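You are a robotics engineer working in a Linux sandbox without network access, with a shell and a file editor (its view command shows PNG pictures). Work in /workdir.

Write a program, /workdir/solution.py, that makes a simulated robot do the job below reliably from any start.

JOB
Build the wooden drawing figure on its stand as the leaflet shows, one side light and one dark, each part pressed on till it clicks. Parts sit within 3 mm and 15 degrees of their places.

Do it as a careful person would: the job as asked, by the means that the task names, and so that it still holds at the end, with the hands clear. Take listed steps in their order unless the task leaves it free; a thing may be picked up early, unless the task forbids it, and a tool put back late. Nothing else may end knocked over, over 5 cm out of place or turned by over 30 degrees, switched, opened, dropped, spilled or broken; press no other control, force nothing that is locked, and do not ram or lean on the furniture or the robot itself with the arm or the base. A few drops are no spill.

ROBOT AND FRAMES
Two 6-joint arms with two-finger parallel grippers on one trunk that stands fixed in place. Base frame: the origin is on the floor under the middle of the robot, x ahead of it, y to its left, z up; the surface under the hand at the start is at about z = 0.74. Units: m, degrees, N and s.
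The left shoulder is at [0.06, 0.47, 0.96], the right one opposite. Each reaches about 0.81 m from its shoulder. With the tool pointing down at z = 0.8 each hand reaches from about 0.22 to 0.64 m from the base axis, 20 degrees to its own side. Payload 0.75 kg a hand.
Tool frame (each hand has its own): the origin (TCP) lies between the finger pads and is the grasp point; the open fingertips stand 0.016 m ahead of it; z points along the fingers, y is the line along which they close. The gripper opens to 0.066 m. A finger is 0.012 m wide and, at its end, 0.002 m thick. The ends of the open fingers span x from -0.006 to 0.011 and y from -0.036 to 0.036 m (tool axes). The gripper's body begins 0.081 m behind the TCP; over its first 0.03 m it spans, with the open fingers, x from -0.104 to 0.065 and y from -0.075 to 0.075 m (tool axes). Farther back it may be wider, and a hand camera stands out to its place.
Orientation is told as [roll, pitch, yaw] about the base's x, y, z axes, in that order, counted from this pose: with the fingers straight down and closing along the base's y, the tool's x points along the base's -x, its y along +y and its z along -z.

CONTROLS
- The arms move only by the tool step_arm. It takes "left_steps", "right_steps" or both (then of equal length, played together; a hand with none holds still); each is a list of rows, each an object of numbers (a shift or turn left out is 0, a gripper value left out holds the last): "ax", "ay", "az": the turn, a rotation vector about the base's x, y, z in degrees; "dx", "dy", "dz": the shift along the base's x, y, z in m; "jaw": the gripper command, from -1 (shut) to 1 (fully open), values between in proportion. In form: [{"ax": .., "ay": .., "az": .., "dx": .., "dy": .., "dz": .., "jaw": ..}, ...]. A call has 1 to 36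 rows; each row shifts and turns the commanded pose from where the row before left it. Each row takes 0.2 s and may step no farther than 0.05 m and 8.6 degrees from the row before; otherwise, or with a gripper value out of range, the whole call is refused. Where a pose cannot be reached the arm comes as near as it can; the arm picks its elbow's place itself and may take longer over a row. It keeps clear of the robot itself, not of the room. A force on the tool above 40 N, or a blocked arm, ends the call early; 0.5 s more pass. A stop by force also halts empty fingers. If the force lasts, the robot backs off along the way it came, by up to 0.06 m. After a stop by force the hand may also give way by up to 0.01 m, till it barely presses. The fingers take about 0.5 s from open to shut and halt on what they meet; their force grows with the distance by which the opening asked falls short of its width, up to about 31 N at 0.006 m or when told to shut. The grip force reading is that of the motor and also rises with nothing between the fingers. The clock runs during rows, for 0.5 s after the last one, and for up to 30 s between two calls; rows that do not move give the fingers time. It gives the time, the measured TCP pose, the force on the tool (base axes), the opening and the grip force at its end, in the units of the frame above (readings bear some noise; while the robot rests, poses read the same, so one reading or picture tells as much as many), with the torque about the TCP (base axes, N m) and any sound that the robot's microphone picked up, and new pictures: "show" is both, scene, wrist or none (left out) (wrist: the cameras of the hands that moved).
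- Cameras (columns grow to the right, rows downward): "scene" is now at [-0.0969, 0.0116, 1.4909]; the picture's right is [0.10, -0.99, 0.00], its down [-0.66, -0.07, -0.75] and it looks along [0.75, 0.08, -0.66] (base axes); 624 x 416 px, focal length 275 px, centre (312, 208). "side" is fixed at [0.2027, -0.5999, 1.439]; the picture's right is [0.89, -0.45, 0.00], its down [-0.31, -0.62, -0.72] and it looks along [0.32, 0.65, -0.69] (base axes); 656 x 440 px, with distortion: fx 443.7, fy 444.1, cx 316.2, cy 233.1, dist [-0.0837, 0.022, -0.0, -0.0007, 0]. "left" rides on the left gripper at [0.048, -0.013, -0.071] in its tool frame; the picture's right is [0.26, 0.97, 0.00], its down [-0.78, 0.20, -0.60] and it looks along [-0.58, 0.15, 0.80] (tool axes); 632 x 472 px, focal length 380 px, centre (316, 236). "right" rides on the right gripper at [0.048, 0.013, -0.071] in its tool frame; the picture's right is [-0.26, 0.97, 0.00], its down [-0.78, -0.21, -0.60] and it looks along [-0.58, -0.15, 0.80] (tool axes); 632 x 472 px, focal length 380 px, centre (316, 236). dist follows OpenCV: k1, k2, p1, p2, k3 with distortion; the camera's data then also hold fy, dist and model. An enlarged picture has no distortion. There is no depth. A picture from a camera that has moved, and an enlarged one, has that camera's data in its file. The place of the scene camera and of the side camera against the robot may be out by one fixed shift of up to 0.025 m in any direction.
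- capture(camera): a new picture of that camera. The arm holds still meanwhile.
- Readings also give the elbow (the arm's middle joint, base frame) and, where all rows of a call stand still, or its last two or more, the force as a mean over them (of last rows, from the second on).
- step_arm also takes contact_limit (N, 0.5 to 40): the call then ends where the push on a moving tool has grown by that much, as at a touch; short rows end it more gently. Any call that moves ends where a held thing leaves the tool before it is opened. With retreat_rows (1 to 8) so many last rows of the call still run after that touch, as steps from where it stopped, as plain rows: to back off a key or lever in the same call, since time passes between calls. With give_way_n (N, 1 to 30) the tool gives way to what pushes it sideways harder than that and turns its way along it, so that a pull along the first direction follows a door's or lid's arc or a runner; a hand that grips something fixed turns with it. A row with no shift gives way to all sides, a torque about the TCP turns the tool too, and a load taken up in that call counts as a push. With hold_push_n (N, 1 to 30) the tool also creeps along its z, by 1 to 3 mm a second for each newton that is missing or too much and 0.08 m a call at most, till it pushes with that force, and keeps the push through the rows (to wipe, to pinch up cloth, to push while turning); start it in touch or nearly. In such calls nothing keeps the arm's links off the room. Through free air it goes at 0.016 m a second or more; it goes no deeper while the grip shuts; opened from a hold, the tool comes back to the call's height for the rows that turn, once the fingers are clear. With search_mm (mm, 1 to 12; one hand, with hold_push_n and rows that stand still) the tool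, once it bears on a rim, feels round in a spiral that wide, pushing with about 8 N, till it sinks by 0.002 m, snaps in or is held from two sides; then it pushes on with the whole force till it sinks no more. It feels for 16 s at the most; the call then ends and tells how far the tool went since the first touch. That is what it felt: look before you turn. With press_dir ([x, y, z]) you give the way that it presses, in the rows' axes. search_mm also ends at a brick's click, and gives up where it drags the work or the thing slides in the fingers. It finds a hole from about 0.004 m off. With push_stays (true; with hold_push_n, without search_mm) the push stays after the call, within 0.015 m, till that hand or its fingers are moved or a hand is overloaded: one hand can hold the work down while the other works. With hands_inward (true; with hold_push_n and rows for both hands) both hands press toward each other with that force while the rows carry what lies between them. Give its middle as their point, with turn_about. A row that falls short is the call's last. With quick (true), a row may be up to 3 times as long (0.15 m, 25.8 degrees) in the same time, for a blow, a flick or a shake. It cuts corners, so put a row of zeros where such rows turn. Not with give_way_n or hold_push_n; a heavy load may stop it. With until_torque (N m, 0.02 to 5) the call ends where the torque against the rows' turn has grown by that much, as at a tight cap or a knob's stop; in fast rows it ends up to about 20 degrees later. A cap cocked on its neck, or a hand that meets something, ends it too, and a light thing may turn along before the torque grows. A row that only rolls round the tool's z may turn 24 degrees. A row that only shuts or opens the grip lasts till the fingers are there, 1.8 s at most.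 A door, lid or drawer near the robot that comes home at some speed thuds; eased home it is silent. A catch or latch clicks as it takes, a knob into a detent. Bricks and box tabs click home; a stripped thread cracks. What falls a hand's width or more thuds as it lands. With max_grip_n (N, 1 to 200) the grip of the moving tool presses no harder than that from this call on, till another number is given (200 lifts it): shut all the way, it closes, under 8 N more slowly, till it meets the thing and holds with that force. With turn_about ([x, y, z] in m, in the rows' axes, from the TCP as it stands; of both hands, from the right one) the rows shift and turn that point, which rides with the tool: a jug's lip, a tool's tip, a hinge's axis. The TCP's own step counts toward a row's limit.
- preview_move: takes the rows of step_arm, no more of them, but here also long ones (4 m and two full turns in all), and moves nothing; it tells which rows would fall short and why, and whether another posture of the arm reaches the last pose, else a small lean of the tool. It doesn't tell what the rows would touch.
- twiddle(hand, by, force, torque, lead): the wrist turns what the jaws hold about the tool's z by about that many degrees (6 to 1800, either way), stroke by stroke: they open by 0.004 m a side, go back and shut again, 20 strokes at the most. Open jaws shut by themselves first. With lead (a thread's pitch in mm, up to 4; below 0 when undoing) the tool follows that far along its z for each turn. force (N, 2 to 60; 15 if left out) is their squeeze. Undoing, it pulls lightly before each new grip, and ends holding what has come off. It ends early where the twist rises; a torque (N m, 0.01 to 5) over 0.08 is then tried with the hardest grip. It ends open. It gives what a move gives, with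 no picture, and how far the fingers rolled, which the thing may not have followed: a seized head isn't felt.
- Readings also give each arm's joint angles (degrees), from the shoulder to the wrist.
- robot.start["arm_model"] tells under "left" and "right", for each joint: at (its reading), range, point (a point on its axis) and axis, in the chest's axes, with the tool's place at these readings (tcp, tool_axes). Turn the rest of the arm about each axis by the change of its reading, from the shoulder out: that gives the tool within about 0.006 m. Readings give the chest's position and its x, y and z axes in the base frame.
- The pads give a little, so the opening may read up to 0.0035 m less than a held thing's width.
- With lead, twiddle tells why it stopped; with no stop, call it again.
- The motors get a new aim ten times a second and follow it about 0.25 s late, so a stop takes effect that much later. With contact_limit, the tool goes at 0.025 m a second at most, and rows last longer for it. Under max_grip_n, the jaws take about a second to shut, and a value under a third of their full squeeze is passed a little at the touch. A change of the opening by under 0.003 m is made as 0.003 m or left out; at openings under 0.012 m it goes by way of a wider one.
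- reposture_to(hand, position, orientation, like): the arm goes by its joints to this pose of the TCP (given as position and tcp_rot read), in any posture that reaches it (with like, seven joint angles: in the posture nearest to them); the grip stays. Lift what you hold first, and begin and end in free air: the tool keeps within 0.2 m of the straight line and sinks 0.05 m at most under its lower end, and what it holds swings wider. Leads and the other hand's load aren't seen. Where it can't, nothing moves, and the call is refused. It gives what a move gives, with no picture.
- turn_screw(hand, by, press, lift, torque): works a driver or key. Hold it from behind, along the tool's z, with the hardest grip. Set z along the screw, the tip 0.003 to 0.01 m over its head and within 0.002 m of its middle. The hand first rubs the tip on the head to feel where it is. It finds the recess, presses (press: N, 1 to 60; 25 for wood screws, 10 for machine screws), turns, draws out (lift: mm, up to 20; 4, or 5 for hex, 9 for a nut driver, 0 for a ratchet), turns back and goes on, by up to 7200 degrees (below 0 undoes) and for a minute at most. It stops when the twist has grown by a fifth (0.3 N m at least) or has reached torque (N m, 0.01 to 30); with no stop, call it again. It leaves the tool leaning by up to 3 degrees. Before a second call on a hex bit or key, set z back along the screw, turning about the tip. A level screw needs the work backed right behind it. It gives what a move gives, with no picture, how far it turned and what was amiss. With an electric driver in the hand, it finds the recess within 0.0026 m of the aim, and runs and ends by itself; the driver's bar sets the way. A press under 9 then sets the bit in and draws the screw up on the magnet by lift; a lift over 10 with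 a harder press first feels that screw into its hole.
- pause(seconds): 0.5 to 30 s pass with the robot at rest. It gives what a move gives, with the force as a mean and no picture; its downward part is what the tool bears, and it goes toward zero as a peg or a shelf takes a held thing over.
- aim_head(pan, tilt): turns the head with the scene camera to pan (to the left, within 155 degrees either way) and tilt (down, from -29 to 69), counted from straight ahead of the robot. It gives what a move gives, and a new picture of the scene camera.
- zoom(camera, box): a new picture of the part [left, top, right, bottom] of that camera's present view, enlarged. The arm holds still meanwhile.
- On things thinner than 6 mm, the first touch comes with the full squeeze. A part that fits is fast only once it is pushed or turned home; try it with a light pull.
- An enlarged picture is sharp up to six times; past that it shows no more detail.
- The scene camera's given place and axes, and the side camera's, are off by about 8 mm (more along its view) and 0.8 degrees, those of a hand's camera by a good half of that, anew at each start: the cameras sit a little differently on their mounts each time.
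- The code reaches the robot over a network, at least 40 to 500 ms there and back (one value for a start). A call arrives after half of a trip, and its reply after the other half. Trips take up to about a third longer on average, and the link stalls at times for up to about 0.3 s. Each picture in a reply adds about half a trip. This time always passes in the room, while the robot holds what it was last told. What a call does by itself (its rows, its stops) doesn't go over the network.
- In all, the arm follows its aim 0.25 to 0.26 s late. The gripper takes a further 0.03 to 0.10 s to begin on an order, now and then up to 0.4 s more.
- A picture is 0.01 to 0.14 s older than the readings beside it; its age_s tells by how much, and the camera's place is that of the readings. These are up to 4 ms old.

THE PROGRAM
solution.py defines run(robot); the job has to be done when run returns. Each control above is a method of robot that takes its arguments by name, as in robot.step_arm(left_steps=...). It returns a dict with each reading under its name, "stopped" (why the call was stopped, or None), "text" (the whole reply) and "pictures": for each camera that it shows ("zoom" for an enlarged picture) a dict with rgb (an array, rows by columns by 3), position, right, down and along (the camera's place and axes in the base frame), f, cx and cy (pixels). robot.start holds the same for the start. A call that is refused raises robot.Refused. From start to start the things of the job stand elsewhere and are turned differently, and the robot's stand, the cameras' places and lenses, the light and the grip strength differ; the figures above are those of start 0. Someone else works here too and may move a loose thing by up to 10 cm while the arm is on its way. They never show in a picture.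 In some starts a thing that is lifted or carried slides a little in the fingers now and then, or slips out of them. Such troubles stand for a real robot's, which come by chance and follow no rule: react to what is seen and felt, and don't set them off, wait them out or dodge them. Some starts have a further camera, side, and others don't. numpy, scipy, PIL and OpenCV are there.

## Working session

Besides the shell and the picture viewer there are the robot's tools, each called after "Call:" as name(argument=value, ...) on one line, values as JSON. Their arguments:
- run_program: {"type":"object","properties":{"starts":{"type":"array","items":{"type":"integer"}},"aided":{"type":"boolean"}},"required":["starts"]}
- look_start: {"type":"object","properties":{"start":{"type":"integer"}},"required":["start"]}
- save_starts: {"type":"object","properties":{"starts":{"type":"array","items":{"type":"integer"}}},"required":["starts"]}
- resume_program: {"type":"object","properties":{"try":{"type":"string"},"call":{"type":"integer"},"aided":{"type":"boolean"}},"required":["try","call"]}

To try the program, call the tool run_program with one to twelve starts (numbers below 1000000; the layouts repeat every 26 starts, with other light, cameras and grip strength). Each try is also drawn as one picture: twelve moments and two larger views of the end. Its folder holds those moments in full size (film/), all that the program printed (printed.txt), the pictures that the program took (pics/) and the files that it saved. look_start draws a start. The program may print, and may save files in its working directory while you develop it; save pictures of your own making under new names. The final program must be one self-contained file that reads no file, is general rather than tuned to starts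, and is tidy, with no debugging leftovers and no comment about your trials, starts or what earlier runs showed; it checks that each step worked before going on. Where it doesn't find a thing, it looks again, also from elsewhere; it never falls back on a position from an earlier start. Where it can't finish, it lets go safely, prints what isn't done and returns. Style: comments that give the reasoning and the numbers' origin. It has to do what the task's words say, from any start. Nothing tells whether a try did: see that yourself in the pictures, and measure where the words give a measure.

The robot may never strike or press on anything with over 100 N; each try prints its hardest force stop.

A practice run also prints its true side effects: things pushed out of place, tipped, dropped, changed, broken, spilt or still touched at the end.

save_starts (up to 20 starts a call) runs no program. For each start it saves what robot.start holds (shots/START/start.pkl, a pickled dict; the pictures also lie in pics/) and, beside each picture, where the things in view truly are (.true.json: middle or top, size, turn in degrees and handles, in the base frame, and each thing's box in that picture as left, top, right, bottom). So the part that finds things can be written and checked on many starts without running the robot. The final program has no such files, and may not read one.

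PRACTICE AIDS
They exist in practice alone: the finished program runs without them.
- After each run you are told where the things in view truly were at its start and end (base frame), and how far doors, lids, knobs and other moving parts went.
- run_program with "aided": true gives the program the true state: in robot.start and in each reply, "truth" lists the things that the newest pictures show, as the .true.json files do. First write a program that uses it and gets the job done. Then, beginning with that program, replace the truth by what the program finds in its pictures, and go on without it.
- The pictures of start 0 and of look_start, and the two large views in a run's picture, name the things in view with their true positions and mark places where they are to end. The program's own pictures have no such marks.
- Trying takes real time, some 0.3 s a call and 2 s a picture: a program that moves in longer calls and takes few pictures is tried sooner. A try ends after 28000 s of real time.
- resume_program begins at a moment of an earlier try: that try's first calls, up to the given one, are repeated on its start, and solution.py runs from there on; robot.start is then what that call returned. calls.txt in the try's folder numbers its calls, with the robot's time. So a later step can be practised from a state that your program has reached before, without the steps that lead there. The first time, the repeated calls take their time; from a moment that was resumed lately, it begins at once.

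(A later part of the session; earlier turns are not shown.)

View /workdir/v/a.png

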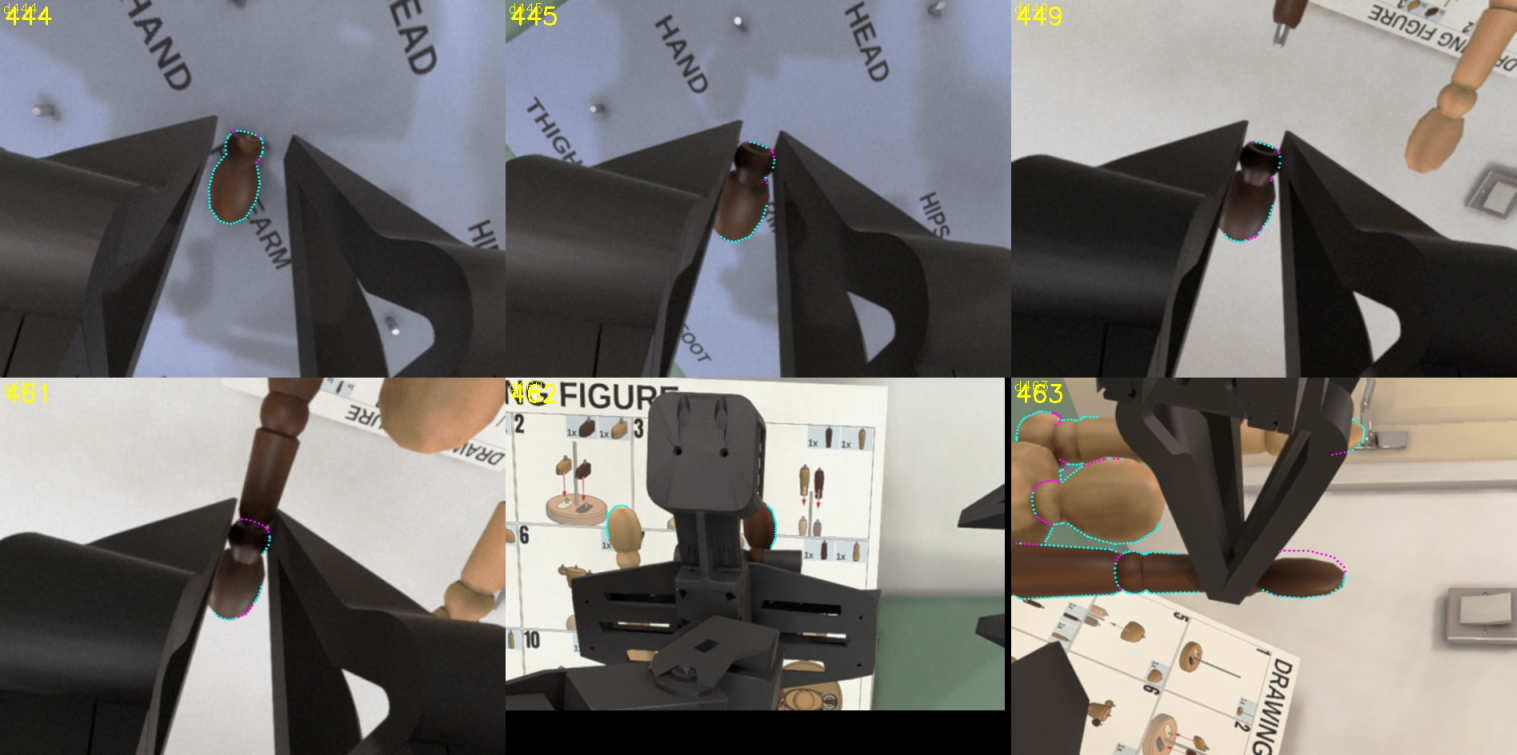

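```bash
cd /workdir && cat src/a_geo.py src/c_vision.py src/z_debug.py
```

```text
import collections
import copy
import functools
import itertools

import cv2
import numpy as np
from scipy.sparse.csgraph import dijkstra
from scipy.spatial import ConvexHull, KDTree
from scipy.spatial.transform import Rotation

MM = 1e-3
DEG = np.pi / 180
UP = np.array([0.0, 0.0, 1.0])
ORIGIN = np.zeros(3)
# Chance keeps a second try at something from being just like the first.
RANDOM = np.random.default_rng(0)


def log(*words):
    pass


# ---------------------------------------------------------------------------
# Poses (4 x 4 matrices)
# ---------------------------------------------------------------------------

def unit(v):
    v = np.asarray(v, float)
    return v / (np.linalg.norm(v, axis=-1, keepdims=True) + 1e-12)


def pose(rot=None, at=(0, 0, 0)):
    out = np.eye(4)
    if rot is not None:
        out[:3, :3] = rot
    out[:3, 3] = at
    return out


def shift(x=0.0, y=0.0, z=0.0):
    return pose(None, (x, y, z))


def turn(vector, about=(0, 0, 0)):
    """The turn by a rotation vector about a point."""
    rot = cv2.Rodrigues(np.array(vector, float))[0]
    return pose(rot, about - rot @ np.asarray(about, float))


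def rx(angle):
    return turn((angle, 0, 0))


def ry(angle):
    return turn((0, angle, 0))


def rz(angle):
    return turn((0, 0, angle))


def rotvec(T):
    return Rotation.from_matrix(T[:3, :3]).as_rotvec()


def inv(T):
    return np.linalg.inv(T)


def apply(T, points):
    return np.asarray(points, float) @ T[:3, :3].T + T[:3, 3]


def frame(z, x, at=(0, 0, 0)):
    """The pose with this z axis whose x axis is nearest to x."""
    z = unit(z)
    x = unit(np.asarray(x, float) - z * (z @ x))
    return pose(np.column_stack([x, np.cross(z, x), z]), at)


def swing(a, b):
    """The rotation vector of the shortest turn from direction a to b."""
    axis = np.cross(unit(a), unit(b))
    return unit(axis) * np.arctan2(np.linalg.norm(axis), unit(a) @ unit(b))


def angle(a, b):
    return np.linalg.norm(swing(a, b))


def gap(A, B):
    """Distance and angle between two poses."""
    return np.linalg.norm(A[:3, 3] - B[:3, 3]), np.linalg.norm(rotvec(inv(A) @ B))


def alike(A, B, degrees):
    """Whether poses A are turned by less than this against B."""
    return np.einsum("...ij,ij", A[..., :3, :3], B[:3, :3]) > 1 + 2 * np.cos(degrees * DEG)


def blend(A, B, share):
    """The pose that share of the straight way from A to B."""
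    rot = turn(rotvec(B @ inv(A)) * share)[:3, :3] @ A[:3, :3]
    return pose(rot, A[:3, 3] + share * (B[:3, 3] - A[:3, 3]))


# ---------------------------------------------------------------------------
# Pictures and outline fitting
# ---------------------------------------------------------------------------

def ramp(value, low, high):
    return np.clip((value - low) / (high - low), 0, 1)


def woodness(rgb):
    """How much colours look like either wood.

    Both woods have red over blue by 0.45 to 0.7 (log); board, table, paper and gripper stay under
    0.3. The woods' green is 0.1 to 0.45 over their blue; in yellow things it is more, in pink ones less.
    Where bright wood overexposes the red, that is made up for.
    """
    r, g, b = np.moveaxis(np.log(rgb + 8), -1, 0)
    r = r + 0.25 * ramp(rgb[..., 0], 245, 253) * ramp(g - b, 0.08, 0.18)
    return ramp(r - b, 0.22, 0.42) * ramp(r - g, 0.02, 0.12) * ramp(g - b, 0.68, 0.55) * ramp(g - b, -0.04, 0.05)


class View:
    """A picture with its camera. T is the camera's pose (x right, y down, z along)."""

    def __init__(self, picture):
        rot = np.column_stack([picture[k] for k in ("right", "down", "along")])
        self.T = pose(Rotation.from_matrix(rot).as_matrix(), picture["position"])
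        self.f = picture["f"]
        # The given centre counts from the picture's corner, array indices from the first pixel's middle.
        self.centre = np.array([picture["cx"], picture["cy"]]) - 0.5
        self.rgb = cv2.GaussianBlur(picture["rgb"].astype(np.float32), (0, 0), 0.8)
        self.size = np.array(self.rgb.shape[1::-1])
        self.wood = woodness(self.rgb).astype(np.float32)

    def project(self, points):
        """Pixels and depths of points."""
        local = apply(inv(self.T), points)
        depth = np.maximum(local[..., 2], 0.005)
        return local[..., :2] / depth[..., None] * self.f + self.centre, depth

    def ray(self, pixels):
        pixels = np.asarray(pixels, float)
        local = np.concatenate([(pixels - self.centre) / self.f, np.ones(pixels.shape[:-1] + (1,))], -1)
        return local @ self.T[:3, :3].T

    def on_plane(self, pixels, z):
        ray = self.ray(pixels)
        return self.T[:3, 3] + ray * ((z - self.T[2, 3]) / ray[..., 2:])

    def holds(self, pixels, border=0):
        return ((pixels > border) & (pixels < self.size - 1 - border)).all(-1)


def sample(image, pixels):
    pixels = pixels.astype(np.float32)
    return cv2.remap(image, pixels[..., 0], pixels[..., 1], cv2.INTER_LINEAR, borderMode=cv2.BORDER_REPLICATE)


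class Hull:
    """The outline of one piece of a thing in a view."""

    def __init__(self, view, thing, piece):
        self.thing, self.piece = thing, piece
        points = apply(thing.T, piece.points)
        pixels, depth = view.project(points)
        self.low, self.high = pixels.min(0), pixels.max(0)
        self.shows = depth.max() > 0.02 and (self.high > 0).all() and (self.low < view.size).all()
        self.ahead = depth.min() > 0.01
        self.index = cv2.convexHull(pixels.astype(np.float32), returnPoints=False)[:, 0]
        self.points, self.corners, self.depth = points[self.index], pixels[self.index], depth[self.index]
        self.edges = np.roll(self.corners, -1, 0) - self.corners
        self.normals = unit(self.edges[:, ::-1] * [1, -1])
        self.offsets = (self.normals * self.corners).sum(1)
        self.eye = apply(inv(thing.T), view.T[:3, 3])

    def outside(self, pixels):
        """How far pixels lie outside (below 0: inside)."""
        return (pixels @ self.normals.T - self.offsets).max(1)

    def hides(self, points):
        """Whether points that show within the outline lie behind every face that looks at the camera."""
        planes = self.piece.planes
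        planes = planes[planes[:, :3] @ self.eye + planes[:, 3] > 0]
        return (apply(inv(self.thing.T), points) @ planes[:, :3].T + planes[:, 3] < -0.05 * MM).all(1)

    def walk(self, spacing):
        """Points spaced evenly along the outline, with their edges' numbers and shares along these."""
        lengths = np.linalg.norm(np.roll(self.points, -1, 0) - self.points, axis=1)
        ends = np.cumsum(lengths)
        way = np.arange(spacing / 2, ends[-1], max(spacing, ends[-1] / 200))
        edge = np.searchsorted(ends, way)
        share = 1 - (ends[edge] - way) / lengths[edge]
        return self.points[edge] + share[:, None] * (np.roll(self.points, -1, 0) - self.points)[edge], edge, share


class Outline:
    """Points on the visible outlines of things in a view, one every 1.5 mm. Screens only hide."""

    def __init__(self, view, things, screens=()):
        self.view = view
        hulls = [Hull(view, thing, piece) for thing in [*things, *screens] for piece in thing.pieces]
        hulls = [hull for hull in hulls if hull.shows and (hull.ahead or hull.thing.name != "body")]
        found = [(np.zeros((0, 3)), np.zeros((0, 2)), np.zeros(0, int))]
        for k, hull in enumerate(hulls):
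            if hull.thing in things and hull.ahead:
                places, edge, _ = hull.walk(1.5 * MM)
                found.append((places, hull.normals[edge], np.full(len(edge), k)))
        places, normals, source = map(np.concatenate, zip(*found))
        stuff = np.array([hull.piece.stuff for hull in hulls] + [""])[source]
        owner = np.array([things.index(hull.thing) if hull.thing in things else -1 for hull in hulls] + [-1])[source]
        pixels, depth = view.project(places)
        keep = view.holds(pixels, 4)
        for k, hull in enumerate(hulls):
            # Edges within 0.7 mm of what may hide them can't be told from its own.
            margin = max(1.5, 0.7 * MM * view.f / hull.depth.mean()) * (2 if hull.thing in screens else 1)
            near = np.flatnonzero(keep & (source != k) & (pixels > hull.low - margin).all(1)
                                  & (pixels < hull.high + margin).all(1))
            if not len(near):
                continue
            out = hull.outside(pixels[near])
            own = owner[near] == (things.index(hull.thing) if hull.thing in things else -1)
            seam = own & (stuff[near] == hull.piece.stuff) & (hull.outside(pixels[near] + normals[near]) < 1)
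            inside = places[near].copy()
            rim = out > -1
            if rim.any():
                inward = unit(hull.corners.mean(0) - pixels[near[rim]]) * (out[rim, None] + 1.5) * 1.5
                inside[rim] = view.T[:3, 3] + view.ray(pixels[near[rim]] + inward) * depth[near[rim], None]
            keep[near[seam | ((out < np.where(own, 0, margin)) & hull.hides(inside))]] = False
        self.places, self.pixels, self.normals = places[keep], pixels[keep], normals[keep]
        self.stuff, self.owner, self.scale = stuff[keep], owner[keep], view.f / depth[keep]

    def edges(self, way):
        """How strong, and how like the expected one, an edge is at these distances (pixels) along each normal."""
        step = way[1] - way[0]
        inset, span = max(2, int(round(2 / step))), max(1, int(round(1 / step)))
        way = way[0] + np.arange(-inset, len(way) + inset) * step
        line = self.pixels[:, None] + way[None, :, None] * self.normals[:, None]
        side = self.normals[:, None, ::-1] * [1, -1] * max(1.2, step / 2)
        rgb = sum(sample(self.view.rgb, line + k * side) for k in (-1, 0, 1)) / 3
        wood = sample(self.view.wood, line)
        at = np.arange(inset, len(way) - inset)
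        inner, outer = np.log(rgb[:, at - inset] + 8), np.log(rgb[:, at + inset] + 8)
        strength = np.linalg.norm(rgb[:, at + span] - rgb[:, at - span], axis=2)
        strength /= (rgb[:, at - inset] + rgb[:, at + inset]).mean(2) / 2 + 30
        more = np.moveaxis(inner - outer, 2, 0)
        wood_in, wood_out = wood[:, at - inset], wood[:, at + inset]
        # Wood has to lie inside its edge, with something less red outside or, if it is dark, paler.
        wooden = wood_in * np.maximum(0.25, np.maximum(1 - wood_out, ramp(more[0] - more[2], 0.08, 0.25)))
        like = {"light": wooden * ramp(inner[..., 0], 3.9, 4.4),
                "dark": np.maximum(wooden * ramp(more[0], 1.0, 0.6), wood_in * ramp(-more[0], 0.2, 0.5)),
                "cream": ramp(more[2], 0.05, 0.25),
                "metal": 0.5 * (1 - 0.8 * wood_in),
                "black": ramp(-more[1], 0.15, 0.6) * ramp(inner[..., 1], 4.6, 4.2),
                "board": ramp(more[2] - more[1], 0.03, 0.1) * (1 - wood_out)}
        likeness = sum((self.stuff == stuff)[:, None] * value for stuff, value in like.items())
        return strength, cv2.blur(likeness.astype(np.float32), (3, 1))

    def find(self, reach):
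        """The nearest fitting edge within reach (m) of each point: how far out it lies (m), and how sure that is."""
        reach = np.maximum(reach * self.scale, 2.5)
        step = max(0.5, np.median(reach) / 14)
        way = np.arange(-1, 2 * int(np.median(reach) * 1.3 / step) + 2) * step
        way -= way.mean()
        strength, likeness = self.edges(way)
        rank = np.sqrt(strength) * likeness * np.exp(-0.5 * (way / reach[:, None]) ** 2)
        rows = np.arange(len(reach))
        best = rank[:, 1:-1].argmax(1) + 1
        sure = ramp(rank[rows, best], 0.04, 0.35)
        for _ in range(2):
            uphill = np.stack([strength[rows, best + k] for k in (-1, 0, 1)]).argmax(0) - 1
            best = np.clip(best + uphill, 1, len(way) - 2)
        before, peak, after = (strength[rows, best + k] for k in (-1, 0, 1))
        fine = np.clip(0.5 * (after - before) / np.maximum(2 * peak - before - after, 1e-6), -1, 1)
        return (way[best] + fine * step) / self.scale, sure * ramp(peak, 0.03, 0.12)

    def slopes(self):
        """How far the points move along their normals for each metre that they are shifted."""
        local = apply(inv(self.view.T), self.places)
        along = -(self.normals * local[:, :2]).sum(1) / local[:, 2]
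        return np.column_stack([self.normals, along]) @ self.view.T[:3, :3].T


class Slack:
    """One way in which poses may be wrong: the members move together about a hinge, by these sigmas."""

    def __init__(self, members, hinge, shifts, turns):
        self.members, self.hinge = members, hinge
        self.sigma = np.r_[np.broadcast_to(shifts, 3) * MM, np.broadcast_to(turns, 3) * DEG]
        self.used = np.zeros(6)

    def move(self, step):
        change = self.hinge @ shift(*step[:3]) @ turn(step[3:]) @ inv(self.hinge)
        for member in self.members:
            member.T = change @ member.T
        self.hinge = shift(*(self.hinge[:3, :3] @ step[:3])) @ self.hinge
        self.used = self.used + step


def fit(views, things, slacks, reaches, screens=()):
    """Takes up the slacks so that the things' outlines lie on the pictures' edges.

    Each round looks for edges within the next of the reaches (mm). Leaves in each thing the share
    of its outline that found its edge (score), and gives the covariance of the slacks.
    """
    prior = np.diag(np.concatenate([slack.sigma for slack in slacks]) ** -2)
    known = prior
    for reach in np.multiply(reaches, MM):
        rows = []
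        for view in views:
            line = Outline(view, things, screens)
            if not len(line.places):
                continue
            g = line.slopes()
            columns = []
            for slack in slacks:
                sign = np.array([thing in slack.members for thing in things])[line.owner] * 1.0 - (view in slack.members)
                lever = np.cross(line.places - slack.hinge[:3, 3], g)
                columns += [sign[:, None] * (part @ slack.hinge[:3, :3]) for part in (g, lever)]
            rows.append((np.hstack(columns), *line.find(reach), line.scale, line.owner))
        if not rows:
            break
        J, miss, sure, scale, owner = map(np.concatenate, zip(*rows))
        # Edges are good to 0.4 pixels and shapes to 0.15 mm, but their errors hold over three points or so.
        noise = np.hypot(0.4 / scale, 0.15 * MM)
        spread = np.maximum(reach / 3, 1.5 * noise)
        used = np.concatenate([slack.used for slack in slacks])
        step = np.zeros(len(used))
        for _ in range(4):
            weight = sure / (1 + ((miss - J @ step) / spread) ** 2) ** 2 / (3 * np.maximum(noise, reach / 6) ** 2)
            known = J.T @ (J * weight[:, None]) + prior
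            step = np.linalg.solve(known, J.T @ (weight * miss) - prior @ used)
        for slack, share in zip(slacks, step.reshape(-1, 6)):
            slack.move(share)
        agree = np.minimum(2 * sure, 1) * np.exp(-0.5 * ((miss - J @ step) / (2 * noise)) ** 2)
        for k, thing in enumerate(things):
            mine = owner == k
            thing.score, thing.seen = agree[mine].sum() / (mine.sum() + 3), mine.sum()
    return np.linalg.inv(known)


def fit_or_search(views, things, slacks, reaches, screens, clues, reach):
    """Fits as things stand, and again after shifting the first slack's members to where the clues (things) show best.

    A search may be misled by look-alikes, and a fit by edges nearby; the one with more outline on edges is kept.
    """
    found = search(views, clues, [*screens, *(thing for thing in things if thing not in clues)], slacks[0].members, reach)
    members, tried = [*things, *(member for slack in slacks for member in slack.members)], []
    start = [vars(member).copy() for member in members]
    for first in [ORIGIN] + [found] * int(np.linalg.norm(found) > 1.5 * MM):
        for member, state in zip(members, start):
            vars(member).update(state)
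        fresh = [copy.copy(slack) for slack in slacks]
        fresh[0].move(np.r_[first @ fresh[0].hinge[:3, :3], 0, 0, 0])
        fit(views, things, fresh, reaches, screens)
        tried.append((sum((thing.score - 0.3) * thing.seen for thing in things), [vars(member).copy() for member in members]))
    log("hypotheses", found / MM, *[entry[0] for entry in tried])
    for member, state in zip(members, max(tried, key=lambda entry: entry[0])[1]):
        vars(member).update(state)


def mean_score(things):
    return np.average([thing.score for thing in things], weights=[thing.seen + 1 for thing in things])


def matches(line, wooden, shifts):
    """How well these points of an outline would lie on wooden edges after each of these shifts."""
    view = line.view
    wooden = wooden[::len(wooden) // 400 + 1]
    # Work at about a pixel a millimetre.
    shrink = min(1.0, 1000 / np.median(line.scale[wooden]))
    rgb, wood = (cv2.resize(image, None, fx=shrink, fy=shrink, interpolation=cv2.INTER_AREA) for image in (view.rgb, view.wood))
    middle = line.places[wooden].mean(0)
    offsets = np.round(np.clip((view.project(middle + shifts)[0] - view.project(middle)[0]) * shrink, -200, 200)).astype(int)
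    level = rgb.mean(2) + 30
    across, down = (cv2.Sobel(rgb, -1, k, 1 - k) / 4 for k in (1, 0))
    r = np.abs(offsets).max()
    total = np.zeros((2 * r + 1, 2 * r + 1), np.float32)
    bins = np.round(np.arctan2(*line.normals[wooden].T[::-1]) / (np.pi / 6)).astype(int) % 12
    for k in set(bins):
        c, s = np.cos(k * np.pi / 6), np.sin(k * np.pi / 6)
        inner, outer = (cut(wood, (round(side * 2 * c), round(side * 2 * s)), wood.shape[::-1]) for side in (-1, 1))
        edge = np.minimum(np.linalg.norm(c * across + s * down, axis=2) / level, 0.25) * inner * (1 - 0.65 * outer)
        edge = np.pad(cv2.GaussianBlur(edge, (0, 0), 1.3), r + 1)
        for u, v in np.round((line.pixels[wooden[bins == k]] + 0.5) * shrink + 0.5).astype(int):
            total += edge[v:v + 2 * r + 1, u:u + 2 * r + 1]
    return total[offsets[:, 1] + r, offsets[:, 0] + r] / np.sqrt(len(wooden))


def search(views, things, screens, members, reach):
    """The shift of the members (things and views), up to reach, that lays outlines best on wooden edges. One view tells no depth."""
    lines = []
    for view in views:
        moving = [thing for thing in things if (thing in members) != (view in members)]
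        line = Outline(view, moving, [*screens, *(thing for thing in things if thing not in moving)])
        if len(wooden := np.flatnonzero(np.isin(line.stuff, ("light", "dark")))) >= 15:
            lines.append((line, wooden, -1 if view in members else 1))
    if not lines:
        return ORIGIN
    way = np.arange(-reach, reach, MM)
    shifts = np.stack(np.meshgrid(way, way, way if len(lines) > 1 else 0), -1).reshape(-1, 3) @ lines[0][0].view.T[:3, :3].T
    total = sum(matches(line, wooden, sign * shifts) for line, wooden, sign in lines) + 1e-6
    return shifts[(total * np.exp(-0.3 * (shifts ** 2).sum(1) / reach ** 2)).argmax()]


def cut(image, corner, size):
    """A window (column, row; width, height) of a map, with zeros beyond its border."""
    return cv2.warpAffine(image, np.float32([[1, 0, -corner[0]], [0, 1, -corner[1]]]), (int(size[0]), int(size[1])),
                          flags=cv2.INTER_NEAREST)


import pickle, time, sys, re
np.set_printoptions(precision=2, suppress=True, linewidth=200)
_N = [0]; _T0 = time.time(); _CALLS = [0]; _TRUTH = {}; _LOG = open('log.txt', 'w'); _RAW = open('raw.txt', 'w')
def _draw(v, things, screens=()):
    im = np.clip(v.rgb[:, :, ::-1], 0, 255).astype(np.uint8).copy()
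    o = Outline(v, things, screens)
    if len(o.places):
        d, s = o.find(.0008)
        for p, a, b, sc in zip(o.pixels, d, s, o.scale):
            cv2.circle(im, tuple(np.round(p * 8).astype(int)), 7, (255, 255, 0) if b > .3 and abs(a) < max(.0005, 1 / sc) else (255, 0, 255), -1, cv2.LINE_AA, 3)
    return im
def _short(n): return ''.join(w[:2] for w in n.split()) if 'fore' not in n else n[:2] + 'fa'
def log(*words):
    out = []; words = list(words)
    while words:
        w = words.pop(0)
        if isinstance(w, View):
            things, screens = words.pop(0), words.pop(0); _N[0] += 1
            im = _draw(w, things, screens); cv2.putText(im, '%d' % _N[0], (5, 30), 0, 1, (0, 255, 255), 2)
            cv2.imwrite('d%03d.jpg' % _N[0], im)
            pickle.dump((_CALLS[0], w.T, [(t.name, t.T) for t in things], [(t.name, t.T) for t in screens]), open('d%03d.pkl' % _N[0], 'wb'))
            out.append('d%03d' % _N[0] + ' ' + ' '.join('%s:%.2f' % (_short(t.name), t.score) for t in things if t.seen > 10))
        elif isinstance(w, (float, np.floating)): out.append('%.2f' % w)
        elif isinstance(w, np.ndarray): out.append('[' + ' '.join('%.1f' % x for x in w.ravel()) + ']')
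        else: out.append(str(w))
    print('c%d %ds %dp' % (_CALLS[0], time.time() - _T0, time.process_time()), *out, file=_LOG, flush=True)
class Spy:
    def __init__(s, robot): s._r = robot; s.start = robot.start; s.Refused = robot.Refused
    def __getattr__(s, n):
        def f(**k):
            r = getattr(s._r, n)(**k); _CALLS[0] += 1
            for t in r.get('truth', []): _TRUTH[t['name']] = t
            print('#%d' % _CALLS[0], n, {a: ('%d rows' % len(b), np.round(np.sum([[w.get(x, 0) for x in ('dx', 'dy', 'dz')] for w in b], 0), 4).tolist(), b[-1].get('jaw')) if a.endswith('steps') else b for a, b in k.items()}, '\n' + r['text'], file=_RAW, flush=True)
            extra = [l for l in r['text'].split('\n') if not re.match(r'((left|right) joints allow a turn about the tool.s z of|time_s|(left|right)_(position|tcp_rot|force|mean force|moment|mean moment|finger_gap|grasp_force|joint angles|elbow)|chest (position|axes)|head pan, tilt):', l)]
            if n in ('step_arm', 'reposture_to') and (r['stopped'] or extra): log('reply', n, r['stopped'], extra)
            return r
        return f
import ctypes, glob, os
cv2.setNumThreads(1)
for _f in glob.glob(os.path.dirname(np.__file__) + '/../*.libs/*openblas*'):
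    for _n in ('scipy_openblas_set_num_threads64_', 'scipy_openblas_set_num_threads'):
        try: getattr(ctypes.CDLL(_f), _n)(1)
        except Exception: pass
class _P(pickle.Pickler):
    def persistent_id(s, o):
        if isinstance(o, type) and globals().get(o.__name__) is o: return ('cls', o.__name__)
        if isinstance(o, Spy): return ('robot', 0)
        if isinstance(o, list) and o and isinstance(o[0], Piece):
            for n, p in SHAPES.items():
                if p is o: return ('shape', n)
def dump(c):
    with open('state%04d.pkl' % _CALLS[0], 'wb') as f: _P(f).dump(c)
def restore(path, robot):
    class U(pickle.Unpickler):
        def persistent_load(s, p): return globals()[p[1]] if p[0] == 'cls' else SHAPES[p[1]] if p[0] == 'shape' else robot
    return U(open(path, 'rb')).load()
```

```bash
cd /workdir && cat src/g_cell.py; cat dev.py
```

```text
# ---------------------------------------------------------------------------
# Seeing and moving among the things
# ---------------------------------------------------------------------------

class Cell:
    """The robot and what it knows of the table.

    Things are kept in one frame, that of the scene camera's survey. Each hand picture tells anew where
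    that hand is in it, so that the arms' own errors drop out.
    """

    def __init__(self, robot):
        self.link = Link(robot)
        self.arms = [Arm(self.link, "left"), Arm(self.link, "right")]
        # The things by name, and the names of those that are in their places, the stand first.
        self.things, self.built = {}, []
        self.board, self.clutter, self.hints = None, np.zeros((0, 3)), np.zeros((0, 3))
        self.scene, self.scene_fix = None, np.eye(4)
        # By name: the grips tried on a thing where it lies, and how often it was put down. Names of
        # the parts that will stay in reach beside the figure, and of those that the last survey missed.
        self.spent, self.moved = collections.defaultdict(list), collections.Counter()
        self.in_reach, self.lost = set(), set()
        # Finds that didn't bear a closer look, and names of parts that were seen to be home but not heard to snap.
        self.decoys, self.unheard = [], []

    @property
    def figure(self):
        return [self.things[name] for name in self.built]

    @property
    def loose(self):
        return [thing for thing in self.things.values() if thing not in self.figure]

    @property
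    def to_do(self):
        return [name for name in ORDER if name not in self.built]

    @property
    def missing(self):
        return [name for name in SHAPES if name not in [*self.things, *(arm.load.name for arm in self.arms if arm.load)]]

    def forget(self, name):
        self.decoys.append(self.things.pop(name))

    def figure_slack(self, shifts, turns):
        """The stand slides on the board under a push of some 5 N, with all that is on it."""
        return Slack(self.figure, self.things["stand"].T, (shifts, shifts, 0.3), (0.1, 0.1, turns))

    def obstacles(self, *but):
        """What stands on the table. An arm that is left out has the other arm in its way, too."""
        others = [other.cloud() for other in self.arms if other not in but and any(arm in but for arm in self.arms)]
        return Obstacles(self.board, [thing for thing in self.things.values() if thing not in but],
                         np.vstack([self.clutter, *others]))

    def other(self, arm):
        return self.arms[arm is self.arms[0]]

    def home(self, arm):
        """A pose that leaves the whole table in the scene camera's view and the other arm free."""
        return shift(*arm.shoulder + (0.22, 0.04 * arm.side, 0.1)) @ ry(np.pi)

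    def travel(self, arm, T):
        """Takes a hand to T through free air, after the other one has gone home."""
        self.park(self.other(arm))
        self.go(arm, T)

    def park(self, arm):
        if gap(arm.where(), self.home(arm))[0] > 0.05:
            self.go(arm, self.home(arm))

    def go(self, arm, T):
        obstacles, goal = self.obstacles(arm), arm.joints(T, anyhow=True)
        route = obstacles.route(arm, goal, 0.025) or obstacles.route(arm, goal, 0.01)
        if route is None:
            raise Setback(f"the {arm.name} arm has no clear way")
        path, before = [], arm.q
        for q in route:
            arm.recall(q)
            q = arm.joints(arm.reading(arm.tool(q)), anyhow=True)
            # A row at rest keeps the trailing arm from cutting the corner.
            path += [q + arm.lag(q, np.sign(q - before))] * 2
            before = q
        # Under the stand's weight, fast joints rub so hard that it reads as a blow.
        arm.drive(path, 0.45 if arm.weight else 1)

    def calibrate(self, arm, picture):
        """Finds where a hand's camera sits from the fingertips in its picture. Tells whether these showed."""
        view = View(picture)
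        view.T = arm.mount.copy()
        tips = Thing("fingertips", np.eye(4), fingers(round(arm.opening, 4), 4))
        fit([view], [tips], [Slack([view], view.T, (3, 3, 5), 0.3)], (9, 7, 5, 4, 3, 2, 1, 0.7))
        log("calibrated", arm.name, tips.score, (view.T[:3, 3] - arm.mount[:3, 3]) / MM)
        if tips.score > 0.35:
            arm.camera = view.T
        return tips.score > 0.35

    def scene_view(self, box):
        view = View(self.link("zoom", camera="scene", box=[float(edge) for edge in box])["pictures"]["zoom"])
        view.T = self.scene_fix @ view.T
        return view

    def scene_zoom(self, point, times=6):
        """An enlarged scene picture around a point."""
        size = self.scene.size / times
        corner = np.clip(self.scene.project(apply(inv(self.scene_fix), point))[0] - size / 2, 0, self.scene.size - size)
        return self.scene_view([*corner, *corner + size])

    def scene_tiles(self):
        """Enlarged scene pictures that cover the table, at about 1.5 pixels a millimetre."""
        size, views = self.scene.size / 5.2, []
        x, y = np.meshgrid(*(np.linspace(low, high, 30) for low, high in AREA + [[0.02, -0.02], [0.04, -0.04]]))
        pixels = self.scene.project(np.column_stack([x.ravel(), y.ravel(), np.full(x.size, FLOOR)]))[0]

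        def corners(values, span, limit):
            low, high = max(values.min(), 0), min(values.max(), limit)
            return np.clip(np.linspace(low, high - span, int(np.ceil((high - low) / span / 0.97))), 0, limit - span)

        for top in corners(pixels[:, 1], size[1], self.scene.size[1]):
            band = pixels[(pixels[:, 1] >= top) & (pixels[:, 1] <= top + size[1])]
            views += [self.scene_view([left, top, left + size[0], top + size[1]])
                      for left in corners(band[:, 0], size[0], self.scene.size[0])]
        return views

    def begin(self):
        """Measures the cameras, finds board and parts, and brings the survey's frame onto the arms'."""
        firsts = [(arm, arm.T, self.link.start["pictures"][arm.name]) for arm in self.arms]
        for arm, T, picture in firsts:
            self.calibrate(arm, picture)
            arm.anchor(arm.joints(self.home(arm)))
        for pan, tilt in ((0, 50), (15, 45), (-15, 55)):
            self.scene = View(self.link("aim_head", pan=pan, tilt=tilt)["pictures"]["scene"])
            views = self.scene_tiles()
            if board := TopView(views).find_board():
                self.board, board.things = board, self.things
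                break
        else:
            raise Setback("the kit's board is not in sight")
        before = views[0].T
        level(views, self.board)
        self.scene_fix = views[0].T @ inv(before)
        self.survey(views)
        offsets = []
        for arm, T, picture in firsts:
            view, hand, shown = self.look(arm, 0.06, picture)
            if len(shown) > 2:
                offsets.append(arm.off * (1, 1, 0))
                if self.missing:
                    self.take_stock(TopView([view], [hand]))
            arm.note_pose(arm.tool(arm.aim))
        if offsets:
            back = shift(*-np.mean(offsets, axis=0))
            for thing in [self.board, *self.things.values()]:
                thing.T = back @ thing.T
            self.clutter, self.scene_fix = apply(back, self.clutter), back @ self.scene_fix
            for arm in self.arms:
                arm.off, arm.sightings = apply(back, arm.off), []
        if self.missing:
            self.seek(self.missing)

    def take_stock(self, top):
        """Checks the loose things against a view from above, and seeks all others in what is left over."""
        sure = self.figure
        shows = top.seen & (sum((top.cover(thing) for thing in sure), np.zeros(top.seen.shape)) == 0)
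        unseen, doubtful = [], []
        for thing in [thing for thing in self.things.values() if thing not in sure]:
            mask, T = top.cover(thing) > 0, thing.T
            if shows[mask].sum() <= 0.75 * mask.sum():
                unseen.append(thing)
            elif top.judge(thing, self.board, [other for other in self.things.values() if other is not thing], (3, 2, 1.5, 1)) > CONVINCING:
                sure = sure + [thing]
            else:
                thing.T = T
                doubtful.append(thing)
        held = [arm.load for arm in self.arms if arm.load]
        sought = [name for name in SHAPES if name not in [thing.name for thing in sure + held]]
        found = top.find(sought, self.board, sure + unseen, self.decoys)
        for thing in unseen:
            # A thing that is believed to lie out of view only gives way to a clear find.
            if thing.name in found and found[thing.name].merit < max(CONVINCING, thing.merit - 0.1):
                del found[thing.name]
        for thing in doubtful:
            if top.likeness(thing) < 0.3 or any(np.linalg.norm(other.centre - thing.centre) < 0.012 for other in found.values()):
                del self.things[thing.name]
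        self.things.update(found)
        for view in top.views:
            self.check_shoulders(view, top.screens)
        log("stock", "doubtful", [t.name for t in doubtful], *[f"{n}:{t.merit:.2f}" for n, t in found.items()], "MISSING", self.missing)

    def check_shoulders(self, view, screens):
        chest = self.things.get("chest")
        if chest in self.loose and chest.score > 0.45:
            tell_shoulders(view, chest, [*screens, *(thing for thing in self.things.values() if thing is not chest)])

    def follow_figure(self):
        """Finds the figure in a scene picture if it has been pushed. Gives that picture's view."""
        start, tried = [thing.T for thing in self.figure], []
        at = self.figure[0].centre
        view = self.scene_zoom((at + self.figure[-1].centre) / 2, 3)
        screens = self.loose + [Thing("body", arm.where(), HAND_BODY + fingers(round(arm.opening, 2))) for arm in self.arms]
        for yaw in (None, 0, 15, -15, 35, -35):
            if yaw is not None:
                slack = self.figure_slack(10, 10)
                slack.move(np.r_[0, 0, 0, 0, 0, yaw * DEG])
                pixel = view.project(at + search([view], self.figure, [], self.figure, 0.11))[0]
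                slack.move(np.r_[(view.on_plane(pixel, at[2]) - at) @ slack.hinge[:3, :3], 0, 0, 0])
            fit([view], self.figure, [self.figure_slack(5, 8), Slack([view], shift(*at), 0.3, 0.3)], (6, 4, 3, 2, 1.5, 1), screens)
            tried.append((mean_score(self.figure), [thing.T for thing in self.figure]))
            log("figure", view, self.figure, screens, yaw, tried[-1][0], self.figure[0].T[:3, 3] / MM, rotvec(self.figure[0].T) / DEG)
            for thing, T in zip(self.figure, start):
                thing.T = T
            if tried[-1][0] > 0.55:
                break
        score, poses = max(tried, key=lambda entry: entry[0])
        # Small differences are left to the closer looks.
        if score > 0.45 and np.any(np.greater(gap(poses[0], start[0]), (4 * MM, 4 * DEG))):
            for thing, T in zip(self.figure, poses):
                thing.T = T
        return view

    def check_figure(self):
        """Forgets parts that have come off the figure."""
        view = self.follow_figure()
        fit([view], self.figure, [Slack([view], shift(*self.figure[0].centre), 4, 0.5)], (4, 3, 2, 1.5, 1), self.loose)
        log("check", view, self.figure, self.loose)
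        for thing in self.figure[:0:-1] * int(mean_score(self.figure) > 0.4):
            if thing.seen > 25 and thing.score < 0.2 and not any(thing.name in bearers_of(name) for name in self.built):
                self.built.remove(thing.name)
                del self.things[thing.name]
        self.link.snaps = min(self.link.snaps, len(self.built) - 1)

    def survey(self, views=None):
        """Takes stock with the scene camera. Notes where missing parts may be: unexplained wood, or behind the figure."""
        if not views:
            for arm in self.arms:
                self.park(arm)
        top = TopView(views or self.scene_tiles())
        if len(self.built) > 1:
            self.check_figure()
        else:
            # A bare stand is sought anew, as its outline alone doesn't tell its turn.
            self.built.clear()
            self.things.pop("stand", None)
        self.take_stock(top)
        self.lost = set(self.missing)
        self.clutter = top.clutter(self.board, self.things.values())
        left = top.wood > 0.5
        for thing in self.loose:
            left &= cv2.dilate(top.cover(thing), np.ones((7, 7))) == 0
        self.hints = top.grid[left & (self.board.inside(top.grid) > -0.1)][::20]

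    def seek(self, names):
        """Looks for things from close above, all over the table, the likeliest spots first."""
        spots = np.array([(x, y, FLOOR) for x in (0.34, 0.57) for y in (-0.38, -0.19, 0, 0.19, 0.38)])
        spots[:, :2] += RANDOM.uniform(-0.03, 0.03, (len(spots), 2))
        last = {decoy.name: decoy.centre for decoy in self.decoys if decoy.name in names}
        spots, self.hints = np.vstack([*last.values(), spots]), np.vstack([self.hints, *list(last.values()) * 50])
        while len(spots) and set(names) & set(self.missing):
            near = np.linalg.norm(spots[:, None] - self.hints, axis=2) < 0.13
            best = near.sum(1).argmax()
            self.look_down(spots[best])
            spots, self.hints = np.delete(spots, best, 0), self.hints[~near[best]]

    def look_down(self, spot):
        """Takes stock from close above a spot."""
        arm = self.arms[int(spot[1] < 0)]
        ways = np.array([(x, y, z) for x in (-0.14, -0.07, 0) for y in (-0.08, 0, 0.08) for z in (0.24, 0.3)])
        T = self.obstacles().vantage(arm, spot, ways, 15 * np.linalg.norm(ways[:, :2], axis=1))
        if T is not None:
            self.park(self.other(arm))
            view, hand, _ = self.look_from(arm, T, 0.03)
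            self.take_stock(TopView([view], [hand]))

    def seek_on_base(self, name):
        """Looks at the stand's base from either side, low enough for a part on it to show its shaded flanks."""
        for arm in self.arms:
            ways = 0.2 * unit([(x, arm.side * y, z) for x in (-1, -0.4) for y in (0.4, 1) for z in (0.7, 1)])
            T = self.obstacles().vantage(arm, self.things["stand"].T[:3, 3] + 0.02 * UP, ways, 10 * ways[:, 2])
            if T is not None and name not in self.things:
                self.park(self.other(arm))
                view, hand, _ = self.look_from(arm, T, 0.03)
                if thing := find_on_base(view, name, self.board, [hand, *self.things.values()], self.decoys):
                    self.things[name] = thing

    def look_from(self, arm, T, reach):
        """Takes an empty hand to T and looks. Wide open, its fingers hide least."""
        if arm.opening < STROKE - 3 * MM:
            arm.jaws(STROKE)
        self.go(arm, T)
        return self.look(arm, reach)

    def hand_view(self, arm, picture=None):
        """A picture from a hand, and that hand as a thing, both where the hand is believed to be."""
        view = View(picture or self.link("capture", camera=arm.name)["pictures"][arm.name])
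        arm.note_pose(view.T @ inv(arm.mount))
        hand = Thing("hand", arm.where(), fingers(round(arm.opening, 3)))
        view.T = hand.T @ arm.camera
        return view, hand

    def look(self, arm, reach, picture=None):
        """Finds a hand's place, and that of the things near it, from its picture.

        The hand may be off by about reach. Gives the picture's view, the hand, and the things that showed.
        """
        view, hand = self.hand_view(arm, picture)
        screens = [hand] + ([Thing(arm.load.name, hand.T @ arm.grip)] if arm.load else [])
        rig = [view, *screens]
        things = [thing for thing in self.things.values() if view.holds(view.project(thing.centre)[0], -20)
                  and 0.03 < view.project(thing.centre)[1] < view.T[2, 3] - TABLE + 0.25]
        before = {thing: thing.T for thing in things + self.figure}
        slack = Slack(rig, hand.T, max(2, reach / MM / 3), 2.5 if reach else 1)
        if reach:
            slack.move(np.r_[search([view], things, [], rig, reach) @ hand.T[:3, :3], 0, 0, 0])
            fit([view], things + [self.board], [slack], (10, 8, 6, 5, 4, 3), screens)
        # Board, figure and parts share out what they disagree.
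        free = [lying_slack(thing, 2.5, 5) for thing in things if thing not in self.figure]
        free.append(Slack([self.board], self.board.T, (1.5, 1.5, 0.01), (0.001, 0.001, 0.2)))
        if self.figure:
            free.append(self.figure_slack(1.5, 1))
        fit([view], things + [self.board], [slack] + free, (4, 3, 2, 1.5, 1) if reach else (3, 2, 1.5, 1), screens)
        for thing in things:
            if (len(facets(thing)) > 1 and thing.seen > 20 and view.project(thing.centre)[1] < 0.22
                    and np.linalg.norm(lean(thing)) < 18 * DEG):
                tell_facet(view, thing, [*screens, *(other for other in things if other is not thing)])
        shown = [thing for thing in things if thing.score > 0.45]
        kept = shown + (self.figure if set(self.figure) & set(shown) else [])
        for thing, T in before.items():
            if thing not in kept:
                thing.T = T
            elif thing not in self.figure:
                self.board.bear(thing, view.T[:3, 3])
        if shown:
            arm.seen_at(hand.T)
        if reach:
            self.check_shoulders(view, screens)
        log("look", arm.name, view, things + [self.board], screens, arm.off / MM, rotvec(arm.askew) / DEG)
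        return view, hand, shown
import glob,json,pickle,os,sys,time
for _f in sorted(glob.glob('/workdir/src/[a-y]_*.py')): exec(compile(open(_f).read(),_f,'exec'))
from mont import mont
np.set_printoptions(precision=2,suppress=True,linewidth=200)
def load(f):
    p=json.load(open(f[:-4]+'.json')); p['rgb']=cv2.imread(f)[:,:,::-1].copy(); return p
def draw(v,things,screens=(),gain=1,k=1):
    im=cv2.resize(np.clip(v.rgb[:,:,::-1]*gain,0,255).astype(np.uint8),None,fx=k,fy=k)
    o=Outline(v,things,screens)
    if len(o.places):
        d,s=o.find(.0008)
        for p,a,b,sc in zip(o.pixels,d,s,o.scale): cv2.circle(im,tuple(np.round(((p+.5)*k-.5)*8).astype(int)),8,(255,255,0) if b>.3 and abs(a)<max(.0005,1/sc) else (255,0,255),-1,cv2.LINE_AA,3)
    return im
class Fake:
    def __init__(s,start): s.start=pickle.load(open(f'/workdir/shots/{start%26 if start%26<20 else 0}/start.pkl','rb'))
def cell(path):
    d=pickle.load(open(path,'rb')); s=int(path.split('start')[1].split('/')[0])
    c=Worker(Fake(s)); c.things={n:Thing(n,T) for n,T in d['things'].items()}; c.clutter=d['clutter']; c.built=d['built']; c.scene_fix=d['fix']
    c.board=Board(d['board']); c.board.things=c.things
    for a in c.arms:
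        for k,v in d['arms'][a.name].items(): setattr(a,k,v)
        a.T=a.tool(a.q)
        if path.startswith("states"): a.note_pose(c.home(a)); a.aim=a.q
    return c

def state(run,call):
    s=int(run.split('start')[1])
    class U(pickle.Unpickler):
        def persistent_load(_,p): return globals()[p[1]] if p[0]=='cls' else SHAPES[p[1]] if p[0]=='shape' else Fake(s)
    return upgrade(U(open('/workdir/runs/%s/state%04d.pkl'%(run,call),'rb')).load())
def upgrade(c):
    c.__dict__.setdefault('decoys',[]); c.__dict__.setdefault('unheard',[]); [t.__dict__.setdefault('contrast',0) for t in c.things.values()]; c.board.things=c.things
    for a in c.arms: a.__dict__.setdefault('barred',[])
    return c

def logged(run,n):
    "the view, things and screens of debug picture n"
    calls,T,things,screens=pickle.load(open(f'/workdir/runs/{run}/d{n:03d}.pkl','rb'))
    im=cv2.imread(f'/workdir/runs/{run}/d{n:03d}.jpg'); best=None
    for f in glob.glob(f'/workdir/runs/{run}/pics/*.png'):
        k=int(os.path.basename(f).split('_')[0])
        if not calls-6<=k<=calls+60: continue
        o=cv2.imread(f)
        if o.shape!=im.shape: continue
        e=np.abs(cv2.GaussianBlur(o,(0,0),.8).astype(int)-im).mean()
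        if best is None or e<best[0]: best=e,f
    v=View(load(best[1])); v.T=T
    return v,things,screens

def picture_of(run,n):
    "the raw picture behind debug picture n"
    calls=pickle.load(open(f'/workdir/runs/{run}/d{n:03d}.pkl','rb'))[0]
    im=cv2.imread(f'/workdir/runs/{run}/d{n:03d}.jpg'); best=None
    for f in glob.glob(f'/workdir/runs/{run}/pics/*.png'):
        k=int(os.path.basename(f).split('_')[0])
        if not calls-6<=k<=calls+60: continue
        o=cv2.imread(f)
        if o.shape!=im.shape: continue
        e=np.abs(cv2.GaussianBlur(o,(0,0),.8).astype(int)-im).mean()
        if best is None or e<best[0]: best=e,f
    return load(best[1])
def noted(run,n): return pickle.load(open(f'/workdir/runs/{run}/d{n:03d}.pkl','rb'))
def last_state(run,call):
    k=max(k for k in (int(f[-8:-4]) for f in glob.glob(f'/workdir/runs/{run}/state*.pkl')) if k<=call)
    return state(run,k)
class Replay:
    def __init__(s,pics): s.pics=list(pics); s.snaps=0
    def __call__(s,control,**k):
        p=s.pics.pop(0); return {'pictures':{n:p for n in ('zoom','left','right','scene')}}
def show(*w):
    out=[];w=list(w)
    while w:
        x=w.pop(0)
        if isinstance(x,View):
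            t,s=w.pop(0),w.pop(0); SHOWN.append(draw(x,t,s)); out.append(' '.join('%s:%.2f'%(a.name[:2]+a.name.split()[-1][:2],a.score) for a in t if a.seen>10))
        elif isinstance(x,(float,np.floating)): out.append('%.2f'%x)
        elif isinstance(x,np.ndarray): out.append('['+' '.join('%.1f'%v for v in x.ravel())+']')
        else: out.append(str(x))
    print(*out)
SHOWN=[]
def sheet(path,ims,cols,k=.8):
    fs=[]
    for i,im in enumerate(ims): cv2.imwrite(f'/tmp/s{i}.png',im); fs.append(f'/tmp/s{i}.png')
    os.system(f'python3 /workdir/mont.py {path} {cols} {k} '+' '.join(fs))
```

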